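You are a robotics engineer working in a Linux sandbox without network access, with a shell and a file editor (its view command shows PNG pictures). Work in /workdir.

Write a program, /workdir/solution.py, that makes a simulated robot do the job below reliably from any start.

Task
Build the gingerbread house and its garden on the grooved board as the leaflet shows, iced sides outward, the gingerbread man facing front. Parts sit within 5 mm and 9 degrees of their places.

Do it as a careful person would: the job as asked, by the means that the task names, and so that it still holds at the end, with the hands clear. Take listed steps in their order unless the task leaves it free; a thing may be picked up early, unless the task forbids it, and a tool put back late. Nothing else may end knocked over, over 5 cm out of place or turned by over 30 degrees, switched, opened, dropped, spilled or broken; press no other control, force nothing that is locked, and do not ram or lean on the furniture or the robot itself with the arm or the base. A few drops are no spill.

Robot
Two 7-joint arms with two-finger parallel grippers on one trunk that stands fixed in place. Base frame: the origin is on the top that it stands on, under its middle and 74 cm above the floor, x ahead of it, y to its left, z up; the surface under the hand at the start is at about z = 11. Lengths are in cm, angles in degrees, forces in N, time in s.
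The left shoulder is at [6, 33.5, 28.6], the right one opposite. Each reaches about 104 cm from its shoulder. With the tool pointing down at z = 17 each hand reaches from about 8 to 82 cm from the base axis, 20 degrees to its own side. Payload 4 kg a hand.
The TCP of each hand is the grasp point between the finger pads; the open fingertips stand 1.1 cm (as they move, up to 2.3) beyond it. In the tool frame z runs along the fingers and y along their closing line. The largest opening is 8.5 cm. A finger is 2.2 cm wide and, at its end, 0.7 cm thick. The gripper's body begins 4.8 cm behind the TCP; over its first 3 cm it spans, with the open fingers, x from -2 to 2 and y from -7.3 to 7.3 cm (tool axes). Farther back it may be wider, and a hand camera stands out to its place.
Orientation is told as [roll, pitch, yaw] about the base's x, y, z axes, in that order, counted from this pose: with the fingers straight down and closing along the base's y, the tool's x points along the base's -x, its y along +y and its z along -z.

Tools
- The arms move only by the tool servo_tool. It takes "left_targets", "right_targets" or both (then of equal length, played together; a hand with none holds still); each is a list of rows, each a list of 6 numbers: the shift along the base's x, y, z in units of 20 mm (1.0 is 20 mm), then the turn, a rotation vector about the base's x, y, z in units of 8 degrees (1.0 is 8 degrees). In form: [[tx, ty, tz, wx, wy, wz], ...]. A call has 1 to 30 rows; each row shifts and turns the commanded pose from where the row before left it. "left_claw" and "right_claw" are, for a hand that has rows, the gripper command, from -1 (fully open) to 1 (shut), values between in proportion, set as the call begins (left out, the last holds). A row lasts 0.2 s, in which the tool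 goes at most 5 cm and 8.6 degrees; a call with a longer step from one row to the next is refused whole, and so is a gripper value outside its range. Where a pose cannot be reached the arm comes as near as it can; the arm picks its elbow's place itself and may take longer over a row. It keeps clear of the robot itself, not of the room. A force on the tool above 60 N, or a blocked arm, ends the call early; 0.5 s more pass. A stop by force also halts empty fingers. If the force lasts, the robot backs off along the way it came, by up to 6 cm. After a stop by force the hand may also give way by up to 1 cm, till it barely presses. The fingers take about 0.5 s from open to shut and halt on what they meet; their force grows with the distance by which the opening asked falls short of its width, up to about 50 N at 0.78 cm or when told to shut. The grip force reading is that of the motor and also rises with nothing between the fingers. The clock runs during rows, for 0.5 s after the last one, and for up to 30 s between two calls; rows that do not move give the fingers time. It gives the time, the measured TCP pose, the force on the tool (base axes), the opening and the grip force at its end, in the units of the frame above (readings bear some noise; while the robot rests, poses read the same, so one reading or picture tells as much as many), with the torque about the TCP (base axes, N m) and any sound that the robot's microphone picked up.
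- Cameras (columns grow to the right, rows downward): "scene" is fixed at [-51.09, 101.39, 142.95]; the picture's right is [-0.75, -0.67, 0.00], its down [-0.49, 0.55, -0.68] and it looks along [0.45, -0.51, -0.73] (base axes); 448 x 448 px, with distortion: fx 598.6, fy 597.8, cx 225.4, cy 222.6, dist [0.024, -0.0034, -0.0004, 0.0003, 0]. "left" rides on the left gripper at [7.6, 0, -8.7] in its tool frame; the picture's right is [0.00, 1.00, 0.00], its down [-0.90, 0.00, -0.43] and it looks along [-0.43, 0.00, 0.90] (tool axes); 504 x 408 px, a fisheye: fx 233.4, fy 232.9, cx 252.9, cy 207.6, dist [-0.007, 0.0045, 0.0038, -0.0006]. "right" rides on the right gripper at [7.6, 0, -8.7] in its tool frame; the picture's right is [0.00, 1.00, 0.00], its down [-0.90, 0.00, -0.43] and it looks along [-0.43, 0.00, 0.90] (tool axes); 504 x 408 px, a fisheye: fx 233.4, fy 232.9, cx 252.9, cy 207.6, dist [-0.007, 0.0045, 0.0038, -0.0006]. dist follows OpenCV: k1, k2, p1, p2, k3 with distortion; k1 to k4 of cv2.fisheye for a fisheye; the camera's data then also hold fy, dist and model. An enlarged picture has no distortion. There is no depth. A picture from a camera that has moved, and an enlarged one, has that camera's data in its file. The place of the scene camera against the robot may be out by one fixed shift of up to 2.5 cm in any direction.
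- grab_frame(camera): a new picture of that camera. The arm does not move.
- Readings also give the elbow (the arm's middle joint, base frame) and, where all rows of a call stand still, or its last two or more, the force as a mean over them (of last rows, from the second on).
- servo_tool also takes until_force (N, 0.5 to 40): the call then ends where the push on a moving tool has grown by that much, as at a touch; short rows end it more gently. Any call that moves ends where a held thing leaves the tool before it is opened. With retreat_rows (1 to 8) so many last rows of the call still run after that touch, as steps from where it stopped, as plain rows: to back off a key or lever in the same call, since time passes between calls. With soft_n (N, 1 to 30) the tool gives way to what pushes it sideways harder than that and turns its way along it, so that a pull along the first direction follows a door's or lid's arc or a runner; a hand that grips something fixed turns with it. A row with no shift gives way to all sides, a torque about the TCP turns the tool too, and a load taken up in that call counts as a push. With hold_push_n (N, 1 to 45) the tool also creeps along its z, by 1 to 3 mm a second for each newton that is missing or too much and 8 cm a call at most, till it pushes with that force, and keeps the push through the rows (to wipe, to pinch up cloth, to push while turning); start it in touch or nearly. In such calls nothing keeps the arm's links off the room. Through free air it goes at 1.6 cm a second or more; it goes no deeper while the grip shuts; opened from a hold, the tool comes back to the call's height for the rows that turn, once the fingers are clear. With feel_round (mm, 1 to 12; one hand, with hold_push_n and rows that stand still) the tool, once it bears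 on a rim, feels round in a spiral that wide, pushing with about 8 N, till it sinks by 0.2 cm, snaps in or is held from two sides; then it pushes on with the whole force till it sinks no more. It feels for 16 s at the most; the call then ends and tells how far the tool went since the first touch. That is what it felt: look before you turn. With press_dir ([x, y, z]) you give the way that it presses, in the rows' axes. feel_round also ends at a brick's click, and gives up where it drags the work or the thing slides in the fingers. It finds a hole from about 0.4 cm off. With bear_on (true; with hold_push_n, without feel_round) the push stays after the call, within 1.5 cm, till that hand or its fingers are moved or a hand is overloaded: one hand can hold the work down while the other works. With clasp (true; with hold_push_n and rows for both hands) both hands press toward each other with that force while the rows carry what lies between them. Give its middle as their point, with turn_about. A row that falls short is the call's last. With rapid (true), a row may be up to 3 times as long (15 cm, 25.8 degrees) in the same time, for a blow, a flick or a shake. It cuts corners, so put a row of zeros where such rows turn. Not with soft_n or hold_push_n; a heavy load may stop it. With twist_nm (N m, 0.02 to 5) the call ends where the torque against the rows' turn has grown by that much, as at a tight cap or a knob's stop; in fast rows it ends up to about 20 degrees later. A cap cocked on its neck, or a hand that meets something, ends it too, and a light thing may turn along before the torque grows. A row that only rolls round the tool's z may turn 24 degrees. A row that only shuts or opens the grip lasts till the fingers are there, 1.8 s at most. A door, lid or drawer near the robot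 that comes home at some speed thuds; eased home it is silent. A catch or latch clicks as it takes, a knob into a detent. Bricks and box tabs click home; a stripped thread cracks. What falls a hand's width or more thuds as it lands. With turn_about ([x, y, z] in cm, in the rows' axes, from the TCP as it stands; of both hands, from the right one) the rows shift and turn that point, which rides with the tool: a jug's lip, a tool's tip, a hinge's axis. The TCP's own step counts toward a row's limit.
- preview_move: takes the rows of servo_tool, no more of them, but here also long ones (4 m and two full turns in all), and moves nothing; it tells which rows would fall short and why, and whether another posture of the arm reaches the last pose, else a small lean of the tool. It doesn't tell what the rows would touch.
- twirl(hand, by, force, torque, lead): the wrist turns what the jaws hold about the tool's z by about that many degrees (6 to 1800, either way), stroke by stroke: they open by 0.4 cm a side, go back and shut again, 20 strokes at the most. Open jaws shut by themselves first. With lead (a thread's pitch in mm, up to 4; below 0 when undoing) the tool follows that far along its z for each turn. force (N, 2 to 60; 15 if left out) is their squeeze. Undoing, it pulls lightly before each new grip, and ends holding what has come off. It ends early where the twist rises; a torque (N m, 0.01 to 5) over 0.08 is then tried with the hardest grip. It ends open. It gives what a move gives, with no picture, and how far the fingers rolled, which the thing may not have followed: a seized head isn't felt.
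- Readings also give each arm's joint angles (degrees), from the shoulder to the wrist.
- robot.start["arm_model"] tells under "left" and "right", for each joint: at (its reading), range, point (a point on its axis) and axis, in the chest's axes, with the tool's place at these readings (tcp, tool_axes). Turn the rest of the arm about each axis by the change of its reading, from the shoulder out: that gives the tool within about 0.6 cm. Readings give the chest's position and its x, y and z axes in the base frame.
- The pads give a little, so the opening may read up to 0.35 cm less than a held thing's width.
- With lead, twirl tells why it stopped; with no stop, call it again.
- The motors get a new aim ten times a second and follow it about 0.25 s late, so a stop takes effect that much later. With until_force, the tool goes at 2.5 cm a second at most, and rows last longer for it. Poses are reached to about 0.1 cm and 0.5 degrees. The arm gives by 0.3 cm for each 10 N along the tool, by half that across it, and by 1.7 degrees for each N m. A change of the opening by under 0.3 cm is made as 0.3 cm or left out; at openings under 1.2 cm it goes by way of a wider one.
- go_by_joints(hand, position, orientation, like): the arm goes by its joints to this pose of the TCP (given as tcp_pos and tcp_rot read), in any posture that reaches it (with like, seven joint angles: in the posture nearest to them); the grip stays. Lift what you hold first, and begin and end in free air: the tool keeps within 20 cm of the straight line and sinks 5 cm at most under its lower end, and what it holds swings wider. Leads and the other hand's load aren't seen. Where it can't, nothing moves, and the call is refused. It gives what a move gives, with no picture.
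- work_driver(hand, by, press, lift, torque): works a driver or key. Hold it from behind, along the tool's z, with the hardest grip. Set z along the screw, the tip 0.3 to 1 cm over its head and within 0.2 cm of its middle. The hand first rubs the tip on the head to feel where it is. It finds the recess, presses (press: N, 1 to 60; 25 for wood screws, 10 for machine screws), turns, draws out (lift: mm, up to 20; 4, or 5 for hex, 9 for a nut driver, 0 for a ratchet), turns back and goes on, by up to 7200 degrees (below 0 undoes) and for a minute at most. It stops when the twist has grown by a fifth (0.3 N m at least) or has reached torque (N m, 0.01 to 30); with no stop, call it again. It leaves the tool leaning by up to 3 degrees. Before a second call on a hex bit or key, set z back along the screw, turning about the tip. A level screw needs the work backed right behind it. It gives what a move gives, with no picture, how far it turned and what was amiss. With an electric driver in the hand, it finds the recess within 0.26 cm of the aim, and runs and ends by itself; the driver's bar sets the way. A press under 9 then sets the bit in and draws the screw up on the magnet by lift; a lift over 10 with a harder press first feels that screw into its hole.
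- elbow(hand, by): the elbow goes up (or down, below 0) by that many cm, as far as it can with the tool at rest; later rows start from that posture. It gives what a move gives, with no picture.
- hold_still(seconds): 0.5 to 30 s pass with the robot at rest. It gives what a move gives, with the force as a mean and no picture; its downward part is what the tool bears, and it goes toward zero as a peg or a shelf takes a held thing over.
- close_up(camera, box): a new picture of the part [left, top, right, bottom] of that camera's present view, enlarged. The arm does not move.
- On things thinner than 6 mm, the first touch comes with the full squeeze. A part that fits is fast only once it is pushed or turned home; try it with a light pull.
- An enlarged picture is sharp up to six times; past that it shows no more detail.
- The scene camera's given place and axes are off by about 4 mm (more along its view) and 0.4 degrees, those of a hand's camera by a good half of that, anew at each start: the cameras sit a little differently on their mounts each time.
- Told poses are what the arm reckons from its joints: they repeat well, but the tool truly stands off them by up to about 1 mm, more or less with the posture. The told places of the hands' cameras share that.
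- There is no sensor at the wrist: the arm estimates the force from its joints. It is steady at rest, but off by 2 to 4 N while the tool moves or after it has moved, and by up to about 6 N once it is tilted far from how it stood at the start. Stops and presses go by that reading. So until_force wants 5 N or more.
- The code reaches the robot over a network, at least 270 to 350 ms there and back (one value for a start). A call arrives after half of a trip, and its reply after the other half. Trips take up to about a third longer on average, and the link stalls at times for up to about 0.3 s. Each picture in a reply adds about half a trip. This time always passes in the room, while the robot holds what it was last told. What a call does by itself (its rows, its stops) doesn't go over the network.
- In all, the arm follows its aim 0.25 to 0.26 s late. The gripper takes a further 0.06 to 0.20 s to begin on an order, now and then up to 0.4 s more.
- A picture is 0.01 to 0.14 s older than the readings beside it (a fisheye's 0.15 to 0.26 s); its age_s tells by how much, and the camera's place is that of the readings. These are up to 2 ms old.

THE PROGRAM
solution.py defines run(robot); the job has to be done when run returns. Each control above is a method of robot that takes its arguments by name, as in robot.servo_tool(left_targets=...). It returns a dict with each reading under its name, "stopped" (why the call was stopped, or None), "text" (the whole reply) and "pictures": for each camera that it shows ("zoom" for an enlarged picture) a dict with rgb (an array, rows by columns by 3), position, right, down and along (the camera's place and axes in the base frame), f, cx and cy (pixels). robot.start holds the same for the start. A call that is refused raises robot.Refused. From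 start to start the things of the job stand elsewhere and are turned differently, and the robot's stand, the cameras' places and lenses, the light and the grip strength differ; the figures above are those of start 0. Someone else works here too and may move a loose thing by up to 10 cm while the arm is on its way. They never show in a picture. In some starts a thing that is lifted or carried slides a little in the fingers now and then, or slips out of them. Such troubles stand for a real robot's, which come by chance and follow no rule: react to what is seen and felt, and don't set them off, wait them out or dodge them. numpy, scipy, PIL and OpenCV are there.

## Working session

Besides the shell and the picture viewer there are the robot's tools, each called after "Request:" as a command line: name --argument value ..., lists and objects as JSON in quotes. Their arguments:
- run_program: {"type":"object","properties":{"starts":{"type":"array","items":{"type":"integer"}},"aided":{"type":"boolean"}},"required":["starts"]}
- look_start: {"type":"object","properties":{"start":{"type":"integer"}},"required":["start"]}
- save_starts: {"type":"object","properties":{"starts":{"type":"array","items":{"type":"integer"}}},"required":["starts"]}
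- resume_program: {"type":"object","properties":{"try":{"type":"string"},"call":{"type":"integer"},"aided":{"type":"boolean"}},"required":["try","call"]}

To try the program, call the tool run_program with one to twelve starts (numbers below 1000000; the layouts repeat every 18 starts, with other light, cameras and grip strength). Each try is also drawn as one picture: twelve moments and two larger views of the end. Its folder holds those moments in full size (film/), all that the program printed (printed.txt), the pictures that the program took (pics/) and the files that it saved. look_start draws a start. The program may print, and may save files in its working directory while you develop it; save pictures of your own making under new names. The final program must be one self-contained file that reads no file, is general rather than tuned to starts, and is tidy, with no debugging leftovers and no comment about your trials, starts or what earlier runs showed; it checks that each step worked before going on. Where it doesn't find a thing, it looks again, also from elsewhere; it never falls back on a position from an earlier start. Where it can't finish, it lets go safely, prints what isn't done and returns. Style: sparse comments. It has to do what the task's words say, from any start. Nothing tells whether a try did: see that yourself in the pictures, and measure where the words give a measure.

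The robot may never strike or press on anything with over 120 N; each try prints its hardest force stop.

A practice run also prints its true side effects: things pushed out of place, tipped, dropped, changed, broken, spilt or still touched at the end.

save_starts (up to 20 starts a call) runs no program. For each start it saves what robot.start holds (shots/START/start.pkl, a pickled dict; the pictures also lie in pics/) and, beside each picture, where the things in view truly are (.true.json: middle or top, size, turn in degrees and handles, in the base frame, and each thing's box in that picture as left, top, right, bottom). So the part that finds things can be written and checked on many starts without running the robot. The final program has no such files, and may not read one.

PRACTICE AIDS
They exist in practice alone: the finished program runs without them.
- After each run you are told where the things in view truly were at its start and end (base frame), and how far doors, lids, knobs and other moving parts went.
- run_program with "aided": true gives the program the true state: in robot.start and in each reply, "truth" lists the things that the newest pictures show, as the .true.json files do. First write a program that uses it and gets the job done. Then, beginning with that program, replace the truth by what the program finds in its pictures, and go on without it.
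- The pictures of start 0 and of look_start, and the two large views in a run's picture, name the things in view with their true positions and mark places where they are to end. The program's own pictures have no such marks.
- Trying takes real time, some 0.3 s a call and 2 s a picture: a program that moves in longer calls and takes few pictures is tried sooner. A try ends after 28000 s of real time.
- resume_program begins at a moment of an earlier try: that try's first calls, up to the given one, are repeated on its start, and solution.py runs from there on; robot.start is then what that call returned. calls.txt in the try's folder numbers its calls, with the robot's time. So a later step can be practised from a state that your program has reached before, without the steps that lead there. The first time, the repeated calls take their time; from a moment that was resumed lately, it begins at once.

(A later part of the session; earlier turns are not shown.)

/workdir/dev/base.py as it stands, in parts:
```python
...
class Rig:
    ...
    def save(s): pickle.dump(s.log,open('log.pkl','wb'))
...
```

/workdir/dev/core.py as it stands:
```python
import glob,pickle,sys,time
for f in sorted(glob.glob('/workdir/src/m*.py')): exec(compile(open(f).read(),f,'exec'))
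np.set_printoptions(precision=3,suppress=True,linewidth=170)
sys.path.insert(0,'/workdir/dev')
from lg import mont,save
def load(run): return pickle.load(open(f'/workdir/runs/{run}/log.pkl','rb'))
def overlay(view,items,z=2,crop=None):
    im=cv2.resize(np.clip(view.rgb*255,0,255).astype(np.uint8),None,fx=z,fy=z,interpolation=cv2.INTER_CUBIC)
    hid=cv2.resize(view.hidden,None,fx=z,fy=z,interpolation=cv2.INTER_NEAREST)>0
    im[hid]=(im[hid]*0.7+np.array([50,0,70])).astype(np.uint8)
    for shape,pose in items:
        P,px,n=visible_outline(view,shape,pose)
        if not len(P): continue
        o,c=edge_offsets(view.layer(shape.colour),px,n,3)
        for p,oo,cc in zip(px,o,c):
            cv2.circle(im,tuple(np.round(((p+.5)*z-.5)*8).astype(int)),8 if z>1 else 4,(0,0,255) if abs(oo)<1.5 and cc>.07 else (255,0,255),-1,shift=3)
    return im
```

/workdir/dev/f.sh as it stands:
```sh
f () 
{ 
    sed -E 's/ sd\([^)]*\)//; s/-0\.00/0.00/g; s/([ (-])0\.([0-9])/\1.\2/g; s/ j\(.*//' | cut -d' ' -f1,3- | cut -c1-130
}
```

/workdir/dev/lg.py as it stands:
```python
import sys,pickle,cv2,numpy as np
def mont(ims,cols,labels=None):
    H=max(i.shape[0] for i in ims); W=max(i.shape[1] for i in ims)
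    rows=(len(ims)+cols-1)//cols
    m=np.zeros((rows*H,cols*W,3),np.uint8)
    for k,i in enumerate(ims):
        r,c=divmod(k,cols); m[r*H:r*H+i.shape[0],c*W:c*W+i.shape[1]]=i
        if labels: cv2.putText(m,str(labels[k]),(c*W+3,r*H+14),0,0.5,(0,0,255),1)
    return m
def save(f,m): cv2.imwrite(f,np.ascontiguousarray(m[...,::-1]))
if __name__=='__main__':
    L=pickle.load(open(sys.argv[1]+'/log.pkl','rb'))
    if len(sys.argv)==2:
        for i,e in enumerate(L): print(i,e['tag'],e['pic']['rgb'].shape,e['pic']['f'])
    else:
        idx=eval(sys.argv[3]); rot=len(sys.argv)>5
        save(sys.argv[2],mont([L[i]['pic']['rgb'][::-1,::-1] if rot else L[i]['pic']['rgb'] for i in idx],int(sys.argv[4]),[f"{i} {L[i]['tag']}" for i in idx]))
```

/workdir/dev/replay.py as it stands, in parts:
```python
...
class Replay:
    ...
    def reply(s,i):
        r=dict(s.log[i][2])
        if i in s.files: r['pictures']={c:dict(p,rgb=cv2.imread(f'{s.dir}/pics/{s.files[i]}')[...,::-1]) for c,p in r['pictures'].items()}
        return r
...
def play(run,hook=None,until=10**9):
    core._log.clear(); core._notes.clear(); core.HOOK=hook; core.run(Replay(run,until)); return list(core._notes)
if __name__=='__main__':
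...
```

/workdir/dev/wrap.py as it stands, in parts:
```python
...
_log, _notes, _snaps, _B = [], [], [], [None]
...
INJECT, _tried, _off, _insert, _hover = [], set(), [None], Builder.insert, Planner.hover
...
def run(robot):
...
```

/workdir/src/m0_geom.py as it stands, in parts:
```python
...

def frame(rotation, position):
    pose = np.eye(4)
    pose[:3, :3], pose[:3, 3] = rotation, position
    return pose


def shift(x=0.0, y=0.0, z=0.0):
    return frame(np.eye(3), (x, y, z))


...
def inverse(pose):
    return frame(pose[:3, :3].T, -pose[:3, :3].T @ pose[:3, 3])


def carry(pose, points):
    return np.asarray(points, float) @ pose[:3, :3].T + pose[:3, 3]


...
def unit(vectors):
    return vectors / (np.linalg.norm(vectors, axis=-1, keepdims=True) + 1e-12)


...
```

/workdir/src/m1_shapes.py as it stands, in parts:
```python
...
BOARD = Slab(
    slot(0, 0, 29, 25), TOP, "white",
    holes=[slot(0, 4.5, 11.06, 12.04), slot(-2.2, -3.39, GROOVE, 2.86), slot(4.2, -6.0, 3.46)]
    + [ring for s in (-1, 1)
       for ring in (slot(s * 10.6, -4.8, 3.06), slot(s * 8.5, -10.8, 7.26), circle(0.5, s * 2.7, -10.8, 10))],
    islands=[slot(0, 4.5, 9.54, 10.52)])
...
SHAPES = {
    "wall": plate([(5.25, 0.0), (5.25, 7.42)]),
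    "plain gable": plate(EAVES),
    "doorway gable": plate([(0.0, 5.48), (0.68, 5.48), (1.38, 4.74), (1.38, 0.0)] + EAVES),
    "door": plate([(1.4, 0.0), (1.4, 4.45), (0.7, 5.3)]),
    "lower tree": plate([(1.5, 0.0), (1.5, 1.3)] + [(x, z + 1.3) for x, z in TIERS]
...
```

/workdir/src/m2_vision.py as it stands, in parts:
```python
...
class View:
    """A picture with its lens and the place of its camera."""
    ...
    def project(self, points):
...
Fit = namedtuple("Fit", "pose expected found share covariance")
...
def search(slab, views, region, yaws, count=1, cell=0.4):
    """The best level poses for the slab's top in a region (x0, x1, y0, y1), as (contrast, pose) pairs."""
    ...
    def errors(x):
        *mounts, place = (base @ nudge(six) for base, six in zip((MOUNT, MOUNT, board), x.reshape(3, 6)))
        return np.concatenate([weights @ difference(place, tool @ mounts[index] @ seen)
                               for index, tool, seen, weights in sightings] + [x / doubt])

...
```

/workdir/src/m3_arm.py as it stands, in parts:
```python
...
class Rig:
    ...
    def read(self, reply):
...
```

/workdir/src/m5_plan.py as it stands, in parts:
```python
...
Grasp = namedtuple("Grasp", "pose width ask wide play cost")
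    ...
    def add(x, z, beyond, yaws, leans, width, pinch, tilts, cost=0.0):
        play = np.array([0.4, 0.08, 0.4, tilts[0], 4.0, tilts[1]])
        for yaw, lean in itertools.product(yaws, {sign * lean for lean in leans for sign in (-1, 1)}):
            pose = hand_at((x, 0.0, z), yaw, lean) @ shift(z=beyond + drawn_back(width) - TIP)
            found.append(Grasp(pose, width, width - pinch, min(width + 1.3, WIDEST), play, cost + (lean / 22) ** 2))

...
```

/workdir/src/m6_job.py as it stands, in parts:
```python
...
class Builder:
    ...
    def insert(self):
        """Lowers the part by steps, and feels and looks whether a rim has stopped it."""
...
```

```bash
cd /workdir; source dev/f.sh; python3 - <<'E'
import glob,re
for d in sorted(glob.glob('/workdir/runs/014*')):
    out=[];cur=''
    for l in open(d+'/notes.txt'):
        w=l.split()
        if w[2]=='plan': out.append('|'+''.join(x[0] for x in w[4:6] if x not in('left','right'))+w[4][1])
        elif w[2]=='inject': out.append('I'+re.sub(r'\s+',',',l.split('inject')[1].strip()).replace('0.','.'))
        elif w[2]=='probe':
            m=re.search(r'RISE (\S+) dF (\S+)',l); out.append(f"{m[1]}/{m[2]}".replace('0.','.'))
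        elif w[2]=='trouble': out.append('!'+''.join(x[0] for x in w[3:]))
    print(d[-7:],' '.join(out))
E
sed -n '/== wall left/,$p' runs/014_start8/notes.txt | grep -v register | head -32 | f
```

```text
_start0 |pgl .05/1.1 |wa -.01/1.5 |wa -.05/-.2 |dgo .11/-.8 |do .00/.7 |ro |ro |ch |lto .01/1.5 |lto .03/.1 |utp .10/-1.1 .05/-.9 |utp -.05/-1.0 -.01/-.1 |ma .02/.2 |fe -.08/-.1 |fe .11/.5 |po .05/.2 |po .07/.3
_start1 |pgl .09/-1.1 |wa -.04/-.4 |wa .01/-.4 |dgo .23/3.5 !idngi -.01/.6 |do .03/1.3 |ro |ro !sir1(hthtltttcpintmo |ro !iig |ro !iig |ro !iig |ro !iig |ro !iig |ro !iig |ro !iig |ro !iig
start11 |pgl I[,.,-.3,.,] .13/3.5 !idngi .01/.2 |wa I[.,.15,.,] -.04/.9 |wa I[.,.2,.,] .30/3.5 !idngi -.02/-.6 |dgo I[,.,-.3,.,] .18/3.9 !idngi .04/.3 |do I[,.,-.2,.,] .02/4.2 !idngi .00/.5 |ro |ro |ch !iig |ch !iig |ch !iig |ch |lto I[.,.15,.,] .06/-2.1 !idnsaip |lto .09/.5 |lto I[.,.3,.,] .23/2.8 !idngi .12/.4 |utp I[.,.15,.,] -.01/-.6 -.09/-2.1 |utp I[.2,.,.,] -.04/1.4 -.02/.8 |ma I[.,.15,.,] .00/4.4 !idngi .19/-.3 |fe I[,.,-.15,.,] -.01/-1.5 |fe I[-.2,.,.,] -.00/1.5 |po I[,.,-.15,.,] .12/-.5 |po I[.15,.,.,] .15/.0
start12 |pgl I[.,.15,.,] .10/.6 |wa I[.,.15,.,] .30/5.9 !idngi -.04/-.8 |wa I[,.,-.2,.,] -.06/.2 |dgo I[.,.15,.,] .11/-.2 |do I[.3,.,.,] .00/4.1 !idngi .01/4.7 !idngi .02/-.1 |ro !sir2(hthtltttcpintmo |ro !iig |ro !ihsitf !ihsitf !ihsitf |ro !iig |ro !iig |ro !iig |ro !iig
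start16 |pgl -.01/.9 |wa -.04/.3 |wa -.03/-.1 |dgo .10/2.5 |do .00/-.5 |ro |ro !sir1(hthtltttcpintmo |ro !iig |ro !iig |ro !iig |ro !iig |ro !iig |ro !iig |ro !iig |ro !iig
start17 |pgl I[,.,-.3,.,] .10/5.5 !idngi .23/5.2 !idngi !ihsitf !ihsitf !ihsitf !ihsitf .15/5.7 !idngi .11/-.9 |wa I[.,.2,.,] -.06/-.9 |wa I[,.,-.15,.,] .30/5.4 !idngi -.05/-.3 |dgo I[.,.3,.,] -.00/-.6 |do I[.3,.,.,] .31/2.3 !idngi .03/-.3 |ro |ro |ch !taaieow |ch !taaieow |ch !taaieow |ch !taaieow |ch !taaieow |ch !taaieow |ch !taaieow |ch !taaieow |ch !taaieow
_start2 |pgl .04/.1 |wa -.07/.5 |wa -.05/-.2 |dgo .15/.8 |do -.00/.2 |ro !sir1(hthtltttcpintmo |ro !iig |ro !nbtf |ro !iig !iintbs !iintbs !iintbs !iintbs !iintbs
_start3 |pgl .12/4.0 !idngi .03/4.0 !idngi .04/.5 |wa -.03/-.4 |wa -.06/-1.0 |dgo .13/-.4 |do .00/-1.3 |ro |ro !ihsitf |ch |lto .10/-.2 |lto .22/.4 !idngi .20/4.3 !idngi .15/-1.2 |utp -.07/-2.1 -.06/-.2 |utp .01/-.3 .16/-.2 |ma -.00/.1 |fe .02/.2 |fe !ihsitf .15/1.7 |po .02/.8 |po -.01/.1
_start8 |pgl I[,.,-.2,.,] -.02/-.1 |wa I[.,.15,.,] .37/4.8 !idngi .26/4.8 !idngi .21/3.3 !idngi .20/4.3 !idngi .19/3.7 !idngi .27/4.5 !idngi .29/4.7 !idngi .18/4.8 !idngi .03/1.0 |wa I[.,.3,.,] .31/3.6 !idngi
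_start9 |pgl .02/2.1 |wa -.07/-.2 |wa -.07/-.9 |dgo -.09/.0 |do .01/-.3 |ro !nwtip !ncw !ncw !ncw !ncw !ncw !ncw !ncw !ncw
144 plan == wall left g(-1.3 .0 8.0) z(.26 .00 -.97) at (39 42) to (-5.2 4.5)
146 again (.21 .04 .00)(.0 .0 .2) T window wa(-.33 -.09 -.01) y-0 t0
148 sighted 37/88
148 near (.00 .06 .00)(-.0 .0 -.0) T window wa(-.33 -.15 -.01) y-0 t0
150 grip .73 3.1N F(-2.3 1.0 -.9) 
155 inspect 156/199 (-.32 -.06 -.06)(-.1 -.0 -.1) T window wa(-.01 -.10 -.05) y-0 t15 g0.68/2.3
156 inject [0.  .3 0. ]
158 hover 89/119 (-.06 .02 .19)(-.0 .3 .0) T window wa(.02 -.18 -.06) y-0 t0 g0.68/2.9 L86
159 steer (-.06 -.04 -.08)(.0 .2 -.1) F(.5 -.1 -.8) 
160 steer (-.09 -.02 .22)(.0 .2 -.1) F(-.5 1.2 2.8) 
162 probe 59/61 (.05 .01 .29)(.0 -.2 -.0) T window wa(-.06 -.18 .12) y-0 t0 g0.68/3.5 RISE .31 dF 3.6
163 trouble it does not go in
```

```bash
cd /workdir; source dev/f.sh; sed -n '/== wall right/,/== wall left/p' runs/014_start8/notes.txt | grep -v -E "steer|trouble" | head -48 | f | cut -c1-110; sed -n 1,28p runs/014_start3/notes.txt | grep -v -E "trouble" | f | cut -c1-110
```

```text
34 plan == wall right g(.0 -.0 7.4) z(.00 .00 -1.00) at (38 -20) to (5.2 4.5)
36 again (.05 .06 .00)(.0 .0 .1) T window wa(.13 -.04 -.01) y-0 t0
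38 sighted 78/104
38 near (-.04 .03 .00)(-.1 -.0 -.2) T window wa(.17 -.08 -.01) y-0 t0
40 grip .68 3.2N F(-.7 -.2 .4) 
43 register right 590/591 (-.16 -.08 -.07)(.0 -.1 -.0)
44 inspect 127/220 (.21 -.02 -.09)(-.1 -.0 .0) T window wa(-.10 -.15 .08) y0 t1 g0.68/3.4
45 inject [0.   .15 0.  ]
46 register right 274/274 (-.12 -.14 .00)(.1 -.1 .1)
47 hover 97/135 (-.03 -.01 .25)(-.0 -.0 .0) T window wa(-.01 -.21 -.10) y-1 t0 g0.68/2.4 L104
50 register right 256/256 (-.14 -.15 -.02)(.1 -.1 .1)
51 probe 60/79 (-.06 .00 .36)(-.0 .1 -.0) T window wa(-.02 -.17 .01) y-1 t0 g0.68/3.5 RISE .37 dF 4.8
54 register right 590/590 (-.17 -.06 -.08)(.0 -.1 .0)
55 inspect 161/217 (.17 -.06 .22)(-.1 -.0 -.0) T window wa(-.14 -.11 .03) y0 t0 g0.68/3.2
57 register right 269/269 (-.12 -.15 .00)(.1 -.1 .1)
58 hover 94/134 (-.01 .00 .20)(-.0 -.2 .0) T window wa(-.11 -.14 -.06) y-0 t0 g0.68/2.4 L101
61 register right 249/249 (-.12 -.15 -.02)(.1 -.1 .1)
62 probe 61/81 (-.05 .00 .25)(.0 .1 -.0) T window wa(.00 -.17 .05) y-0 t1 g0.68/3.1 RISE .26 dF 4.8
65 register right 592/592 (-.15 -.05 -.06)(.0 -.1 .0)
66 inspect 153/213 (.12 -.07 .52)(-.1 .0 .0) T window wa(-.14 -.13 .06) y-0 t0 g0.68/2.8
68 register right 262/262 (-.13 -.16 .02)(.1 -.1 .1)
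69 hover 95/128 (.00 .01 .17)(-.0 -.2 .0) T window wa(-.09 -.22 -.02) y-0 t1 g0.68/2.9 L98
72 register right 246/246 (-.11 -.18 -.02)(.1 -.1 .1)
73 probe 58/76 (-.06 .02 .18)(.0 .3 -.0) T window wa(.03 -.14 .06) y-1 t0 g0.68/3.7 RISE .21 dF 3.3
76 register right 591/591 (-.17 -.08 -.07)(.0 -.1 .0)
77 inspect 151/210 (.10 -.06 .70)(-.1 .1 .0) T window wa(-.19 -.11 .08) y0 t1 g0.68/2.5
79 register right 258/258 (-.14 -.16 .00)(.1 -.1 .0)
80 hover 90/127 (.01 .01 .20)(-.0 -.2 .0) T window wa(-.11 -.23 .00) y-1 t1 g0.68/3.0 L97
83 register right 231/232 (-.14 -.17 -.02)(.1 -.1 .1)
84 probe 57/78 (-.04 -.01 .19)(.0 -.1 -.0) T window wa(-.08 -.19 .08) y-1 t1 g0.68/3.6 RISE .20 dF 4.3
87 register right 590/590 (-.17 -.12 -.04)(.0 -.1 -.0)
88 inspect 150/206 (.04 -.07 .96)(-.1 -.1 .0) T window wa(-.09 -.09 .03) y-0 t1 g0.68/2.6
90 register right 248/248 (-.14 -.16 .01)(.1 -.1 .1)
91 hover 93/124 (.04 .02 .18)(-.0 -.2 .0) T window wa(-.08 -.21 -.05) y-0 t1 g0.68/2.8 L88
94 register right 220/220 (-.13 -.17 -.01)(.1 -.1 .1)
95 probe 55/73 (-.06 .00 .16)(.0 .3 -.0) T window wa(-.13 -.14 .10) y-0 t0 g0.68/3.3 RISE .19 dF 3.7
98 register right 590/590 (-.15 -.06 -.05)(.1 -.1 .0)
99 inspect 142/200 (.03 -.07 1.21)(-.1 .0 .0) T window wa(-.17 -.13 -.02) y-0 t1 g0.68/2.6
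101 register right 240/244 (-.15 -.16 .01)(.1 -.1 .1)
102 hover 87/118 (-.01 .01 .19)(-.0 -.2 .0) T window wa(-.13 -.17 -.08) y-0 t0 g0.68/3.0 L88
105 register right 208/208 (-.10 -.16 .00)(.1 -.1 .1)
106 probe 51/68 (-.03 -.01 .26)(.0 .1 -.0) T window wa(-.08 -.22 .04) y-0 t1 g0.68/3.0 RISE .27 dF 4.5
109 register right 592/592 (-.15 -.08 -.06)(.1 -.0 .1)
110 inspect 139/196 (.00 -.07 1.50)(-.1 -.2 .0) T window wa(-.08 -.10 -.03) y-0 t0 g0.68/2.9
112 register right 223/223 (-.15 -.15 .00)(.1 -.1 .1)
113 hover 87/116 (.01 .01 .14)(-.0 -.1 .0) T window wa(-.08 -.21 .03) y-0 t0 g0.68/3.2 L87
116 register right 196/196 (-.19 -.18 .00)(.0 -.1 .1)
117 probe 49/68 (-.04 .00 .26)(.0 .3 -.0) T window wa(-.08 -.16 .08) y-0 t0 g0.68/3.1 RISE .29 dF 4.7
11 plan == plain gable right g(.0 -.0 11.7) z(.00 .00 -1.00) at (43 -16) to (.0 10.1)
13 again (-.03 -.04 .00)(.0 .0 -.1) T plain gab(.09 .21 .02) y0 t0
15 sighted 166/184
15 near (.03 .10 .00)(-.1 .0 -.0) T plain gab(.05 .10 .03) y0 t0
17 grip .68 4.0N F(-1.3 -.2 .7) 
20 register right 697/697 (.12 -.15 -.05)(-.1 -.1 -.1)
21 register left 724/724 (.14 .07 -.07)(.0 .1 .1)
22 inspect 179/232 (.08 .04 -.10)(-.0 -.4 .1) T plain gab(.07 .06 -.06) y-0 t0 g0.68/3.5
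24 register right 570/570 (.02 -.18 .08)(-.1 -.0 -.1)
25 hover 166/218 (-.06 .00 .01)(-.1 -.1 .0) T plain gab(-.09 -.01 .08) y-1 t0 g0.68/3.9 L170
26 steer (.06 .09 -.02)(.3 -.0 .1) F(-1.0 -1.4 .6) 
27 steer (.11 .03 .19)(.2 -.2 .1) F(-1.4 -1.3 4.6) 
28 register right 554/554 (.02 -.20 .06)(-.1 -.0 -.0)
29 probe 127/173 (.00 .01 .10)(-.0 -.2 -.0) T plain gab(-.08 -.02 .17) y-1 t1 g0.68/3.8 RISE .12 dF 4.0
32 register right 697/697 (.11 -.13 -.05)(-.0 -.1 -.0)
33 inspect 180/235 (.12 .03 .05)(-.1 -.7 .1) T plain gab(.06 .03 -.02) y-0 t0 g0.68/3.3
35 register right 564/564 (.04 -.20 .07)(-.1 -.0 -.0)
36 hover 176/223 (-.07 .00 .07)(-.1 -.1 .1) T plain gab(-.09 .00 -.02) y0 t0 g0.68/3.3 L180
37 steer (.09 -.03 -.04)(-.0 -.2 .2) F(-1.2 -.6 -.6) 
38 steer (.15 -.02 .25)(-.1 -.3 .2) F(-.6 -1.5 3.4) 
39 register right 550/550 (.04 -.18 .07)(-.1 -.1 -.1)
40 probe 109/148 (.05 -.02 -.04)(-.1 -.5 .1) T plain gab(-.08 .06 .18) y0 t0 g0.68/4.1 RISE .03 dF 4.0
43 register right 697/697 (.08 -.11 -.09)(-.0 -.1 -.0)
44 inspect 175/233 (.13 .03 .17)(-.1 -.9 .1) T plain gab(-.01 .05 -.08) y-0 t1 g0.68/3.5
46 register right 566/566 (.01 -.18 .08)(-.1 -.0 -.0)
47 hover 170/206 (-.08 -.01 .09)(-.1 -.0 .1) T plain gab(-.05 .00 .04) y-1 t0 g0.68/3.8 L171
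```

```bash
cd /workdir; cat > dev/g2.py <<'E'
from replay import *
from multiprocessing import Pool
def job(run):
    rec=[]; 
    def truth(shape,pose):
        for n,k,r in core._log[::-1]:
            if r.get('truth'):
                c=carry(pose,shape.middle); t=min(r['truth'],key=lambda t:np.linalg.norm(c-t['centre']))
                return np.array(t['centre']) if np.linalg.norm(c-t['centre'])<2 else None
    def hook(tag,*a):
        if tag in('inspect','hover','probe','released'):
            p,views,seen,ref=a[:4]; b=core._B[0]
            for v in views: v.layers={}; 
            rec.append(dict(tag=tag,call=len(core._log),kind=p.part.kind,hand=p.hand,target=p.target,grasp=p.grasp,seen=seen,ref=ref,truth=truth(p.part.shape,seen.pose),board=b.scene.board,
               views=[dict(v.__dict__,rgb=np.uint8(v.rgb*255+.5),own=None) for v in views],extra=a[4:] if tag=='probe' else None,tool=b.errors[p.hand][1]@b.errors[p.hand][0]))
    play(run,hook); 
    for r in rec: r['seen']=tuple(r['seen']); r['grasp']=tuple(r['grasp'])
    pickle.dump(rec,open(f'/tmp/rec_{run}.pkl','wb')); return run,len(rec)
if __name__=='__main__':
    runs=[os.path.basename(d) for d in sorted(glob.glob(f'/workdir/runs/{sys.argv[1]}_*'))]
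    with Pool(2) as p: print(p.map(job,runs,1))
E
python3 - <<'E'
s=open('/workdir/dev/replay.py').read()
s=s.replace("core._log.clear(); core._notes.clear(); core.HOOK=hook;","core._log.clear(); core._notes.clear(); core._tried.clear(); core.HOOK=hook; core.INJECT=[49.18, 51.7, 53.72, 53.67] if run.startswith('014') else [];")
open('/workdir/dev/replay.py','w').write(s)
E
time OMP_NUM_THREADS=1 python3 dev/g2.py 014 2>&1 | tail -15
```

```text
Not finished: chimney: the arms are in each other's way
placed 7
Not finished: roof: it is nowhere to be seen
placed 5
placed 17
Not finished: roof: it is gone
placed 6
Not finished: roof: it is gone
placed 6
placed 17
Not finished: wall: it does not go in
placed 2
Not finished: roof: no clear way
placed 5
[('014_start0', 68), ('014_start1', 28), ('014_start11', 91), ('014_start12', 39), ('014_start16', 24), ('014_start17', 50), ('014_start2', 21), ('014_start3', 84), ('014_start8', 35), ('014_start9', 22)]
real	2m39.893s
user	5m1.916s
sys	0m3.320s
```

```bash
cd /workdir; cat > dev/g3.py <<'E'
from core import *
def recs(pat='014'):
    for f in sorted(glob.glob(f'/tmp/rec_{pat}*.pkl')):
        R=pickle.load(open(f,'rb'))
        for r in R:
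            r['seen']=Fit(*r['seen']); r['grasp']=Grasp(*r['grasp'][:6]); r['shape']=SHAPES[r['kind']]; r['run']=f[9:-4]
        yield f[9:-4],R
def view_of(d):
    v=View.__new__(View); v.__dict__.update(d); v.rgb=np.float32(v.rgb)/255; v.layers={}; return v
def offset(R):
    # true minus target for seated parts, in base axes, weighted to the axes that a groove fixes
    A=np.eye(3)*.02; b=np.zeros(3)
    for r in R:
        if r['tag']=='released' and r['truth'] is not None and r['kind'] not in('roof','chimney','upper tree'):
            e=r['truth']-carry(r['target'],r['shape'].middle)
            if abs(e[2])>.25: continue
            Rm=r['target'][:3,:3]; W=Rm@np.diag([.1 if 'wall' in r['kind'] or 'gable' in r['kind'] else 1,1 if 'gable' not in r['kind'] else .4,1])@Rm.T; A+=W; b+=W@e
    return np.linalg.solve(A,b)
if __name__=='__main__':
    for run,R in recs(sys.argv[1] if len(sys.argv)>1 else '014'):
        o=offset(R); out=[]; last=None
        for r in R:
            if r['tag']=='hover' and r['truth'] is not None and r['kind'] not in('roof','chimney') and (last is None or not np.allclose(last,r['target'])):
                last=r['target']; e=r['target'][:3,:3].T@(r['truth']-carry(r['seen'].pose,r['shape'].middle)-o)*100
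                out.append(f"{r['kind'][:2]}{r['hand'][0].upper()}({e[0]:.0f},{e[1]:.0f},{e[2]:.0f})")
        print(run[4:],o.round(2),' '.join(out))
E
python3 dev/g3.py; source dev/f.sh; for s in 3 11; do sed -n '/== fence left/,/== /p' runs/014_start$s/notes.txt | f | cut -c1-120; done
```

```text
start0 [-0.03  0.07  0.01] plR(-0,2,-1) waR(-8,-6,-16) waL(7,5,-9) doL(-4,-4,-2) doL(-0,3,-10) loR(14,-1,-9) loL(-3,1,4) upR(9,4,-3) upL(3,-11,-6) maR(13,10,-14) feL(2,0,-0) feR(3,2,-14) poL(-4,10,0) poL(-8,0,-7)
start1 [-0.03  0.08  0.02] plR(0,-0,4) waR(1,-3,-15) waL(9,-0,-8) doL(-9,2,5) doL(-0,-2,-5)
start11 [-0.02  0.07  0.01] plR(-0,-0,5) waR(-6,-5,-16) waL(7,6,-6) doL(-1,-1,3) doL(1,4,-8) loR(2,-4,9) loL(8,-5,3) upR(6,3,-12) upL(-5,8,-4) maR(16,-2,-13) feR(0,-8,3) feL(-11,2,-3) poR(-6,4,1) poL(1,-7,-1)
start12 [-0.    0.07  0.02] plR(-1,1,18) waR(-2,-5,-23) waL(8,10,-9) doL(-15,-6,-12) doL(-0,6,-5)
start16 [ 0.02 -0.08  0.02] plR(7,-3,8) waR(4,10,-0) waL(1,-6,-11) doL(-15,2,-2) doL(-4,-4,-7)
start17 [-0.05 -0.01  0.02] plR(-1,1,4) waR(-8,2,-11) waL(4,2,-17) doL(-5,-1,4) doL(-10,-3,-4)
start2 [-0.03  0.03  0.02] plR(-10,7,20) waR(-3,-4,-14) waL(9,-2,-10) doL(-2,-1,1) doL(-0,7,-9)
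start3 [ 0.1  -0.06  0.02] plR(15,11,6) waR(-5,6,-9) waL(9,6,-8) doL(-14,-8,-7) doL(13,-2,-13) loR(-5,-3,3) loL(-17,-8,-1) upL(11,6,-6) upR(-3,-6,-10) maR(9,3,-2) feR(-6,4,-2) feL(19,12,1) poR(-8,4,8) poL(6,-6,-9)
start8 [-0.09  0.02  0.01] plR(-6,5,7) waR(-12,-1,-11) waL(9,4,-7)
start9 [-0.14 -0.01  0.02] plR(7,6,13) waR(3,3,-11) waL(1,-0,-13) doL(1,-1,-1) doL(1,-3,-9)
383 plan == fence left g(-.4 .0 4.4) z(.37 .00 -.93) at (28 42) to (-8.5 -10.8)
385 again (.14 .05 .00)(.0 .0 .1) T biscuit f(-.37 -.01 .00) y0 t0
387 sighted 26/46
387 near (.01 -.04 .00)(.0 .0 .0) T biscuit f(-.38 .03 .00) y0 t0
389 grip .68 4.3N F(2.6 .8 1.2) 
392 register left 238/238 (.02 .00 -.06)(.1 -.0 .0)
393 register right 237/237 (.08 -.23 -.05)(-.1 -.0 -.0)
394 inspect 81/107 (-.41 -.04 .04)(-.0 -.2 -.1) T biscuit f(.05 -.02 -.06) y0 t22 g0.68/4.5
396 register left 76/79 (-.17 .01 .00)(-.0 -.0 -.1)
397 hover 18/34 (.02 .04 -.01)(-.0 .0 -.0) T biscuit f(-.13 -.02 .03) y0 t0 g0.68/5.0 L32
398 trouble it has shifted in the fingers
400 register left 236/236 (.03 -.04 -.08)(.0 -.0 -.0)
401 inspect 80/108 (-.40 -.03 .01)(-.0 -.3 -.1) T biscuit f(.07 -.12 -.12) y0 t22 g0.68/4.5
403 register left 73/79 (-.17 .02 .01)(-.0 -.0 -.1)
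404 hover 18/33 (.02 .03 -.01)(-.0 .0 -.0) T biscuit f(-.05 .02 .04) y0 t1 g0.68/4.7 L30
405 steer (-.02 .02 -.01)(.0 .2 .2) F(2.3 .3 -1.3) 
406 steer (-.10 -.02 .10)(.0 .2 .2) F(2.8 -.1 .4) 
407 register left 72/77 (-.21 .02 .01)(-.0 -.0 -.1)
408 probe 24/25 (.09 .00 .11)(.0 -.6 -.0) T biscuit f(.10 .03 .12) y0 t6 g0.68/5.0 RISE .15 dF 1.7
409 steer (.00 .01 .12)(.0 .1 -.0) F(2.4 -.5 2.4) 
412 register left 76/80 (-.16 .02 -.02)(-.0 -.0 -.1)
413 released 45/52 (.09 -.10 -.02)(-1.0 .1 .1) T biscuit f(.06 .01 .62) y0 t10 g1.56/0.0
413 plan == post right g(.0 .0 6.6) z(.00 .00 -1.00) at (56 -17) to (2.7 -10.8)
456 plan == fence left g(-.4 .0 4.4) z(.37 .00 -.93) at (28 37) to (-8.5 -10.8)
458 again (.01 .02 .00)(.0 .0 -.0) T biscuit f(-.19 -.03 .00) y-0 t0
460 sighted 34/46
460 near (.00 .01 .00)(.0 .0 -.0) T biscuit f(-.19 -.04 .00) y-0 t0
462 grip .68 3.7N F(-1.6 -.2 .5) 
465 register left 239/239 (.02 -.13 -.03)(.0 -.0 .0)
466 register right 236/236 (-.01 .00 .05)(.0 -.1 -.0)
467 inspect 97/108 (-.14 -.01 -.01)(-.0 -.6 -.0) T biscuit f(.00 -.05 -.04) y-0 t21 g0.68/3.8
468 inject [-.2  0.   0. ]
469 register left 74/80 (-.14 -.10 .05)(-.0 -.0 -.1)
470 hover 57/59 (.12 .01 .11)(.0 .0 .0) T biscuit f(.04 -.05 -.01) y0 t0 g0.68/4.1 L56
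471 steer (.03 .05 .01)(-.0 -.0 .2) F(-1.1 .3 2.1) 
472 steer (.02 -.02 .07)(.1 .1 .2) F(.0 2.0 3.6) 
473 register left 72/75 (-.12 -.11 .03)(-.0 -.0 -.0)
474 probe 24/24 (-.12 .01 -.03)(-.0 .4 -.0) T biscuit f(.04 -.02 .27) y-1 t5 g0.72/4.6 RISE .00 dF 1.5
475 steer (-.04 -.06 .12)(.1 -.0 -.2) F(.1 1.6 5.7) 
478 register left 77/80 (-.14 -.11 .04)(.0 .0 -.0)
479 released 55/65 (-.11 .08 .04)(.8 .8 .2) T biscuit f(.14 -.02 .57) y-1 t11 g1.56/0.0
479 plan == post right g(.0 -.0 6.6) z(.00 .00 -1.00) at (43 -34) to (2.7 -10.8)
```

```bash
cd /workdir; cat > dev/g4.py <<'E'
from g3 import *
# g4.py run calls...
R=next(recs(sys.argv[1]))[1]; ims=[]; names=[]
for r in R:
    if str(r['call']) in sys.argv[2:]:
        for i,d in enumerate(r['views']):
            v=view_of(d); items=[(r['shape'],r['seen'].pose)]+([(BOARD,r['board'])] if i==0 else [])
            im=overlay(v,items,2)
            if i==0: im=im[0:800,104:904]
            ims.append(cv2.resize(im,(500,500),interpolation=cv2.INTER_AREA)); names.append(f"{r['call']} {r['tag']}")
save('dev/a.png',mont(ims,4,names))
E
python3 dev/g4.py 014_start3 401 404 408 413
```

```text
(no output)
```

View /workdir/dev/a.png

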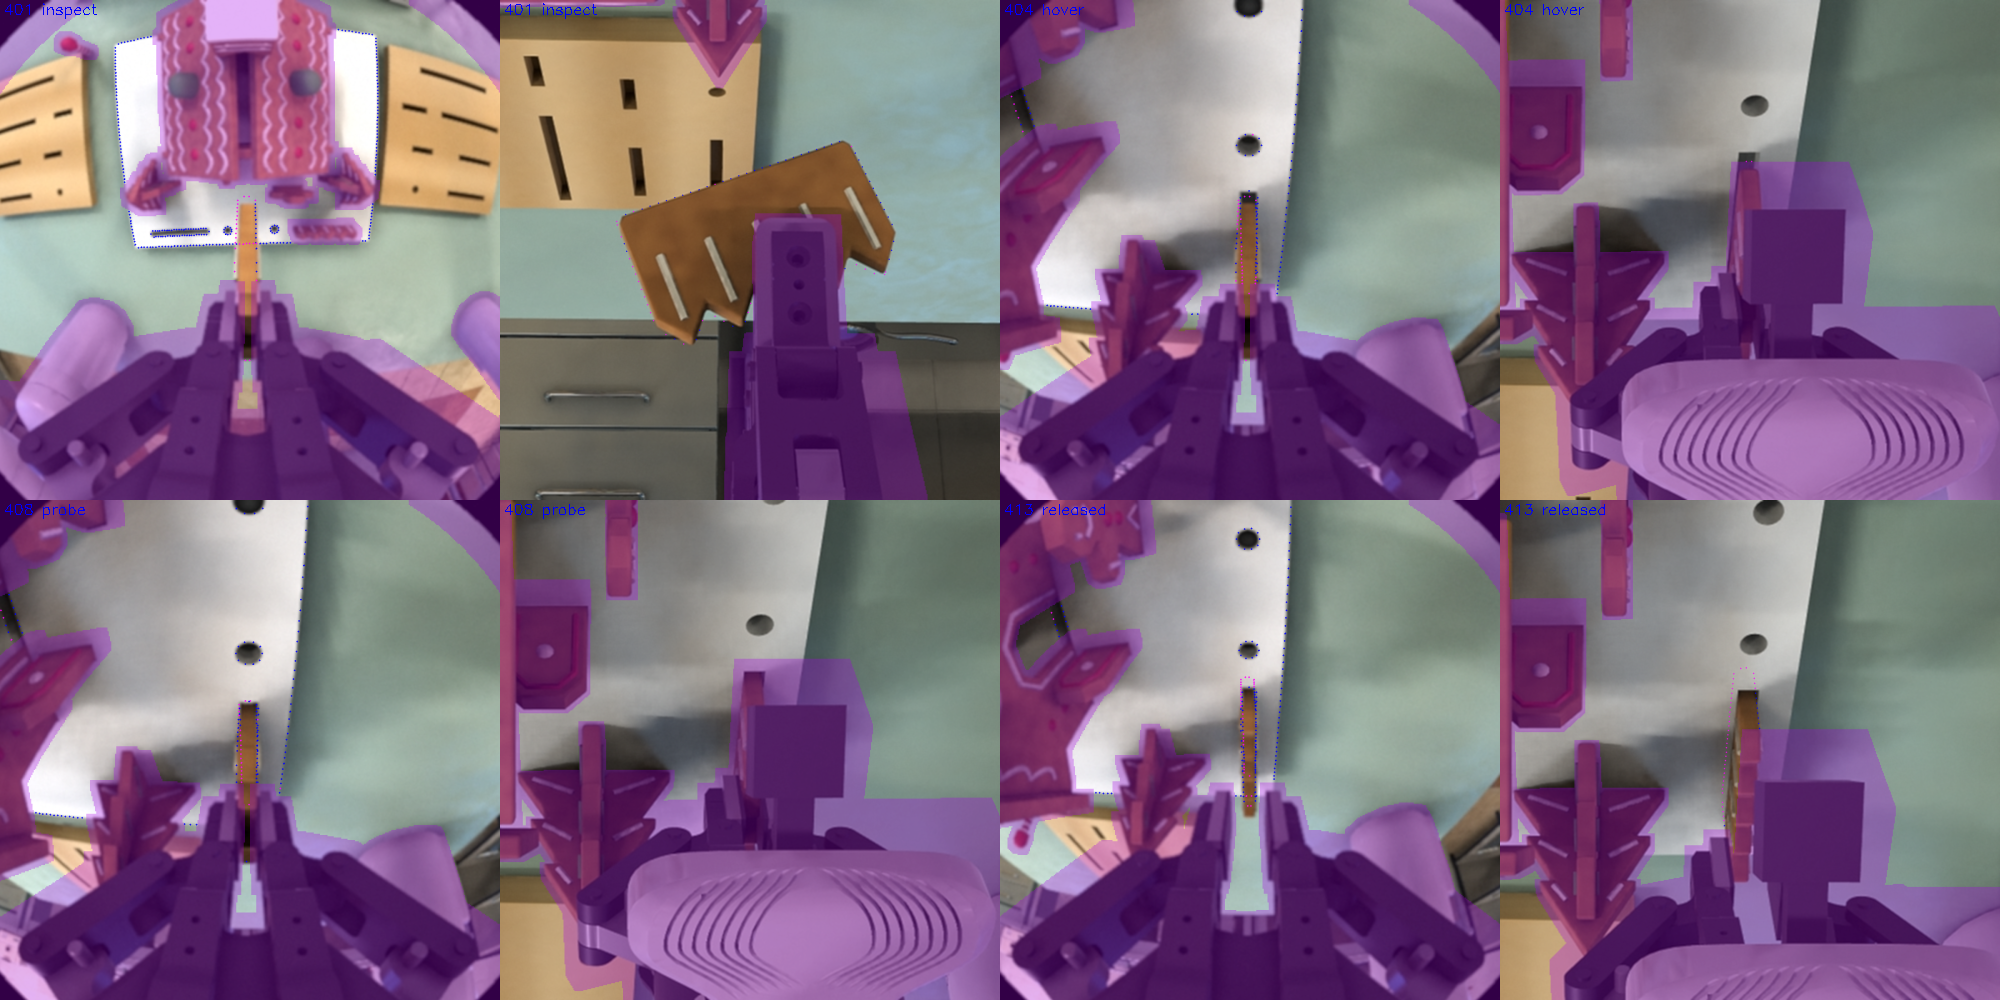

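```bash
cd /workdir; cat > dev/g5.py <<'E'
from g3 import *
from collections import defaultdict
D=defaultdict(list)
for run,R in recs(sys.argv[1] if len(sys.argv)>1 else '014'):
    o=offset(R); n=Counter()
    for r in R:
        if r['tag']=='hover' and r['truth'] is not None:
            key=tuple(r['target'][:3,3].round(0)); n[key]+=1
            if n[key]>2: continue
            f=lambda pose:r['target'][:3,:3].T@(r['truth']-carry(pose,r['shape'].middle)-o)*100
            D[r['kind']+r['hand'][0].upper()*(r['kind']in('wall',))].append(np.r_[f(r['ref']),f(r['seen'].pose)])
for k,v in D.items():
    v=np.array(v); print(f'{k:14s} n{len(v):2d} station mean',v[:,:3].mean(0).round(),'sd',v[:,:3].std(0).round(),'| hover mean',v[:,3:].mean(0).round(),'sd',v[:,3:].std(0).round(),'| half sd',((v[:,:3]+v[:,3:])/2).std(0).round())
E
python3 dev/g5.py; python3 - <<'E'
import sys; sys.path.insert(0,'/workdir/dev')
from g3 import *
ims=[];names=[]
for pat in ('014_start0','014_start11'):
    R=next(recs(pat))[1]
    for r in R:
        if r['tag']=='inspect' and r['kind'] in('fence','lower tree','door','upper tree') and len(ims)<14:
            v=r['views'][1]; eye=carry(inverse(r['seen'].pose),v['pose'][:3,3])
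            ims.append(cv2.resize(v['rgb'],(260,260),interpolation=cv2.INTER_AREA)); names.append(f"{r['kind']} {'FRONT' if eye[1]<0 else 'BACK'}")
save('dev/a.png',mont(ims,7,names))
E
```

```text
plain gable    n13 station mean [-7.  3.  8.] sd [8. 5. 4.] | hover mean [1. 3. 6.] sd [8. 4. 7.] | half sd [8. 5. 5.]
wallR          n12 station mean [-3.  0. 10.] sd [9. 6. 5.] | hover mean [ -4.   0. -12.] sd [5. 5. 5.] | half sd [6. 6. 5.]
wallL          n12 station mean [ 1.  4. 10.] sd [4. 5. 3.] | hover mean [ 6.  3. -9.] sd [3. 4. 3.] | half sd [3. 4. 3.]
doorway gable  n18 station mean [-7. -3. -1.] sd [6. 5. 7.] | hover mean [-8. -2.  0.] sd [8. 4. 6.] | half sd [7. 4. 6.]
door           n12 station mean [-12.  -2.  -1.] sd [4. 4. 5.] | hover mean [-0.  1. -8.] sd [6. 4. 3.] | half sd [4. 4. 3.]
roof           n 6 station mean [-16.   2.  16.] sd [19.  6.  7.] | hover mean [-16.   2.  18.] sd [24.  5.  7.] | half sd [21.  4.  5.]
lower tree     n 9 station mean [-1. -4.  4.] sd [14.  2.  5.] | hover mean [-1. -4.  1.] sd [11.  3.  5.] | half sd [12.  2.  5.]
upper tree     n 6 station mean [ 9.  1. -5.] sd [7. 5. 4.] | hover mean [ 4.  1. -7.] sd [6. 7. 3.] | half sd [7. 6. 3.]
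man            n 4 station mean [10.  7. -8.] sd [3. 5. 3.] | hover mean [ 11.   3. -10.] sd [4. 4. 5.] | half sd [3. 5. 4.]
fence          n 7 station mean [8. 1. 3.] sd [10.  9.  4.] | hover mean [ 3.  3. -2.] sd [9. 6. 5.] | half sd [9. 7. 4.]
post           n 6 station mean [-6.  0.  1.] sd [5. 7. 5.] | hover mean [-3.  1. -1.] sd [5. 6. 6.] | half sd [5. 6. 5.]
```

View /workdir/dev/a.png

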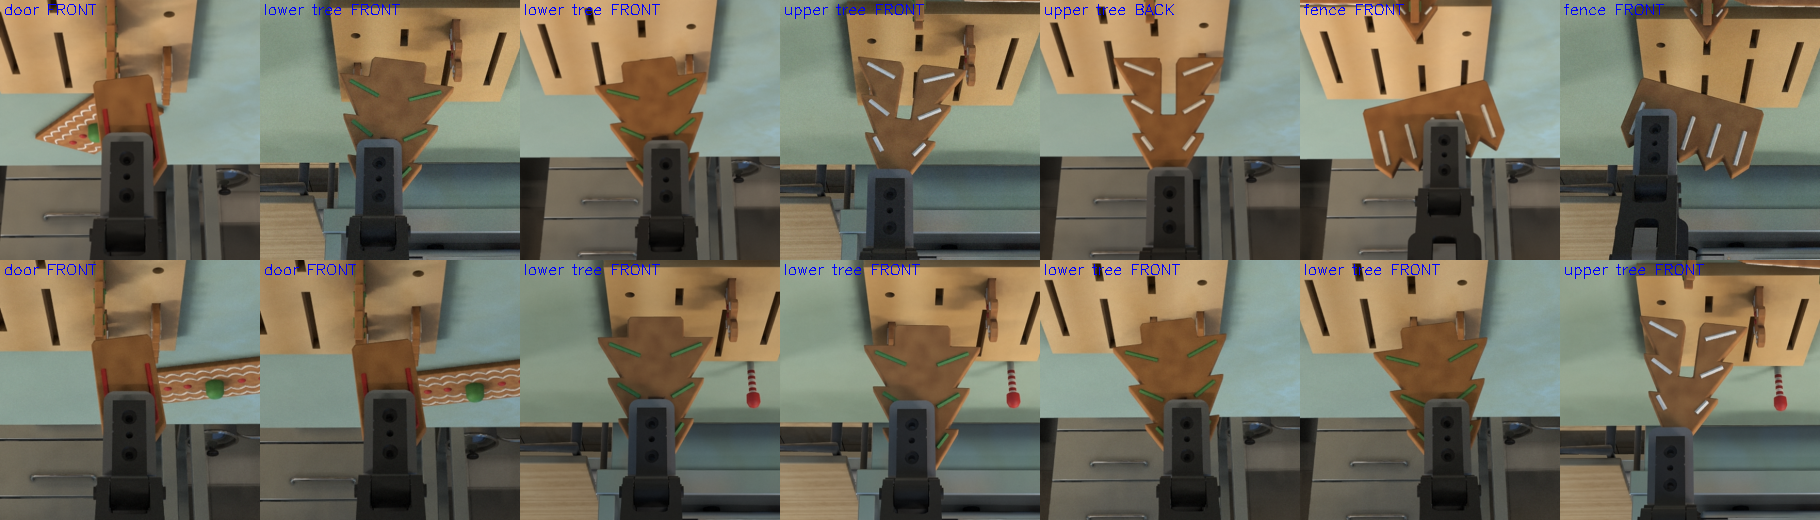

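```bash
cd /workdir; python3 - <<'E'
import sys; sys.path.insert(0,'/workdir/dev')
from replay import *
ims=[];names=[]
for kind in ('fence','lower tree','door'):
  best=[]
  for run in ('014_start0','014_start3','014_start11','014_start17'):
    R=Replay(run); sn=R.snaps
    for i in R.files:
        s=[x for x in sn if x['call']<=i]; s=s[-1] if s else sn[0]
        p=R.log[i][2]['pictures']; c=list(p)[0]; p=p[c]
        if c=='zoom': continue
        for k,pose,home,place in s['parts']:
            if k==kind and not (s['kind']==kind):
                e=carry(inverse(pose@shift(z=3)),p['position']); d=np.linalg.norm(e)
                ahead=-unit(pose[:3,:3]@e)@np.array(p['along'])
                if ahead>.72: best.append((e[1]/d**2,run,i,pose))
  best.sort(key=lambda x:-x[0]); used=set()
  for sc,run,i,pose in best:
    if (run,i//12) in used: continue
    used.add((run,i//12))
    if len(used)>4: break
    R=Replay(run); v=View(list(R.reply(i)['pictures'].values())[0]); c=v.project(carry(pose,[0,0,3.]))
    ims.append(cv2.resize(cv2.getRectSubPix(np.uint8(v.rgb*255),(110,110),tuple(map(float,c))),(300,300),interpolation=cv2.INTER_CUBIC)); names.append(kind+' back')
save('dev/a.png',mont(ims,6,names))
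E
```

```text
(no output)
```

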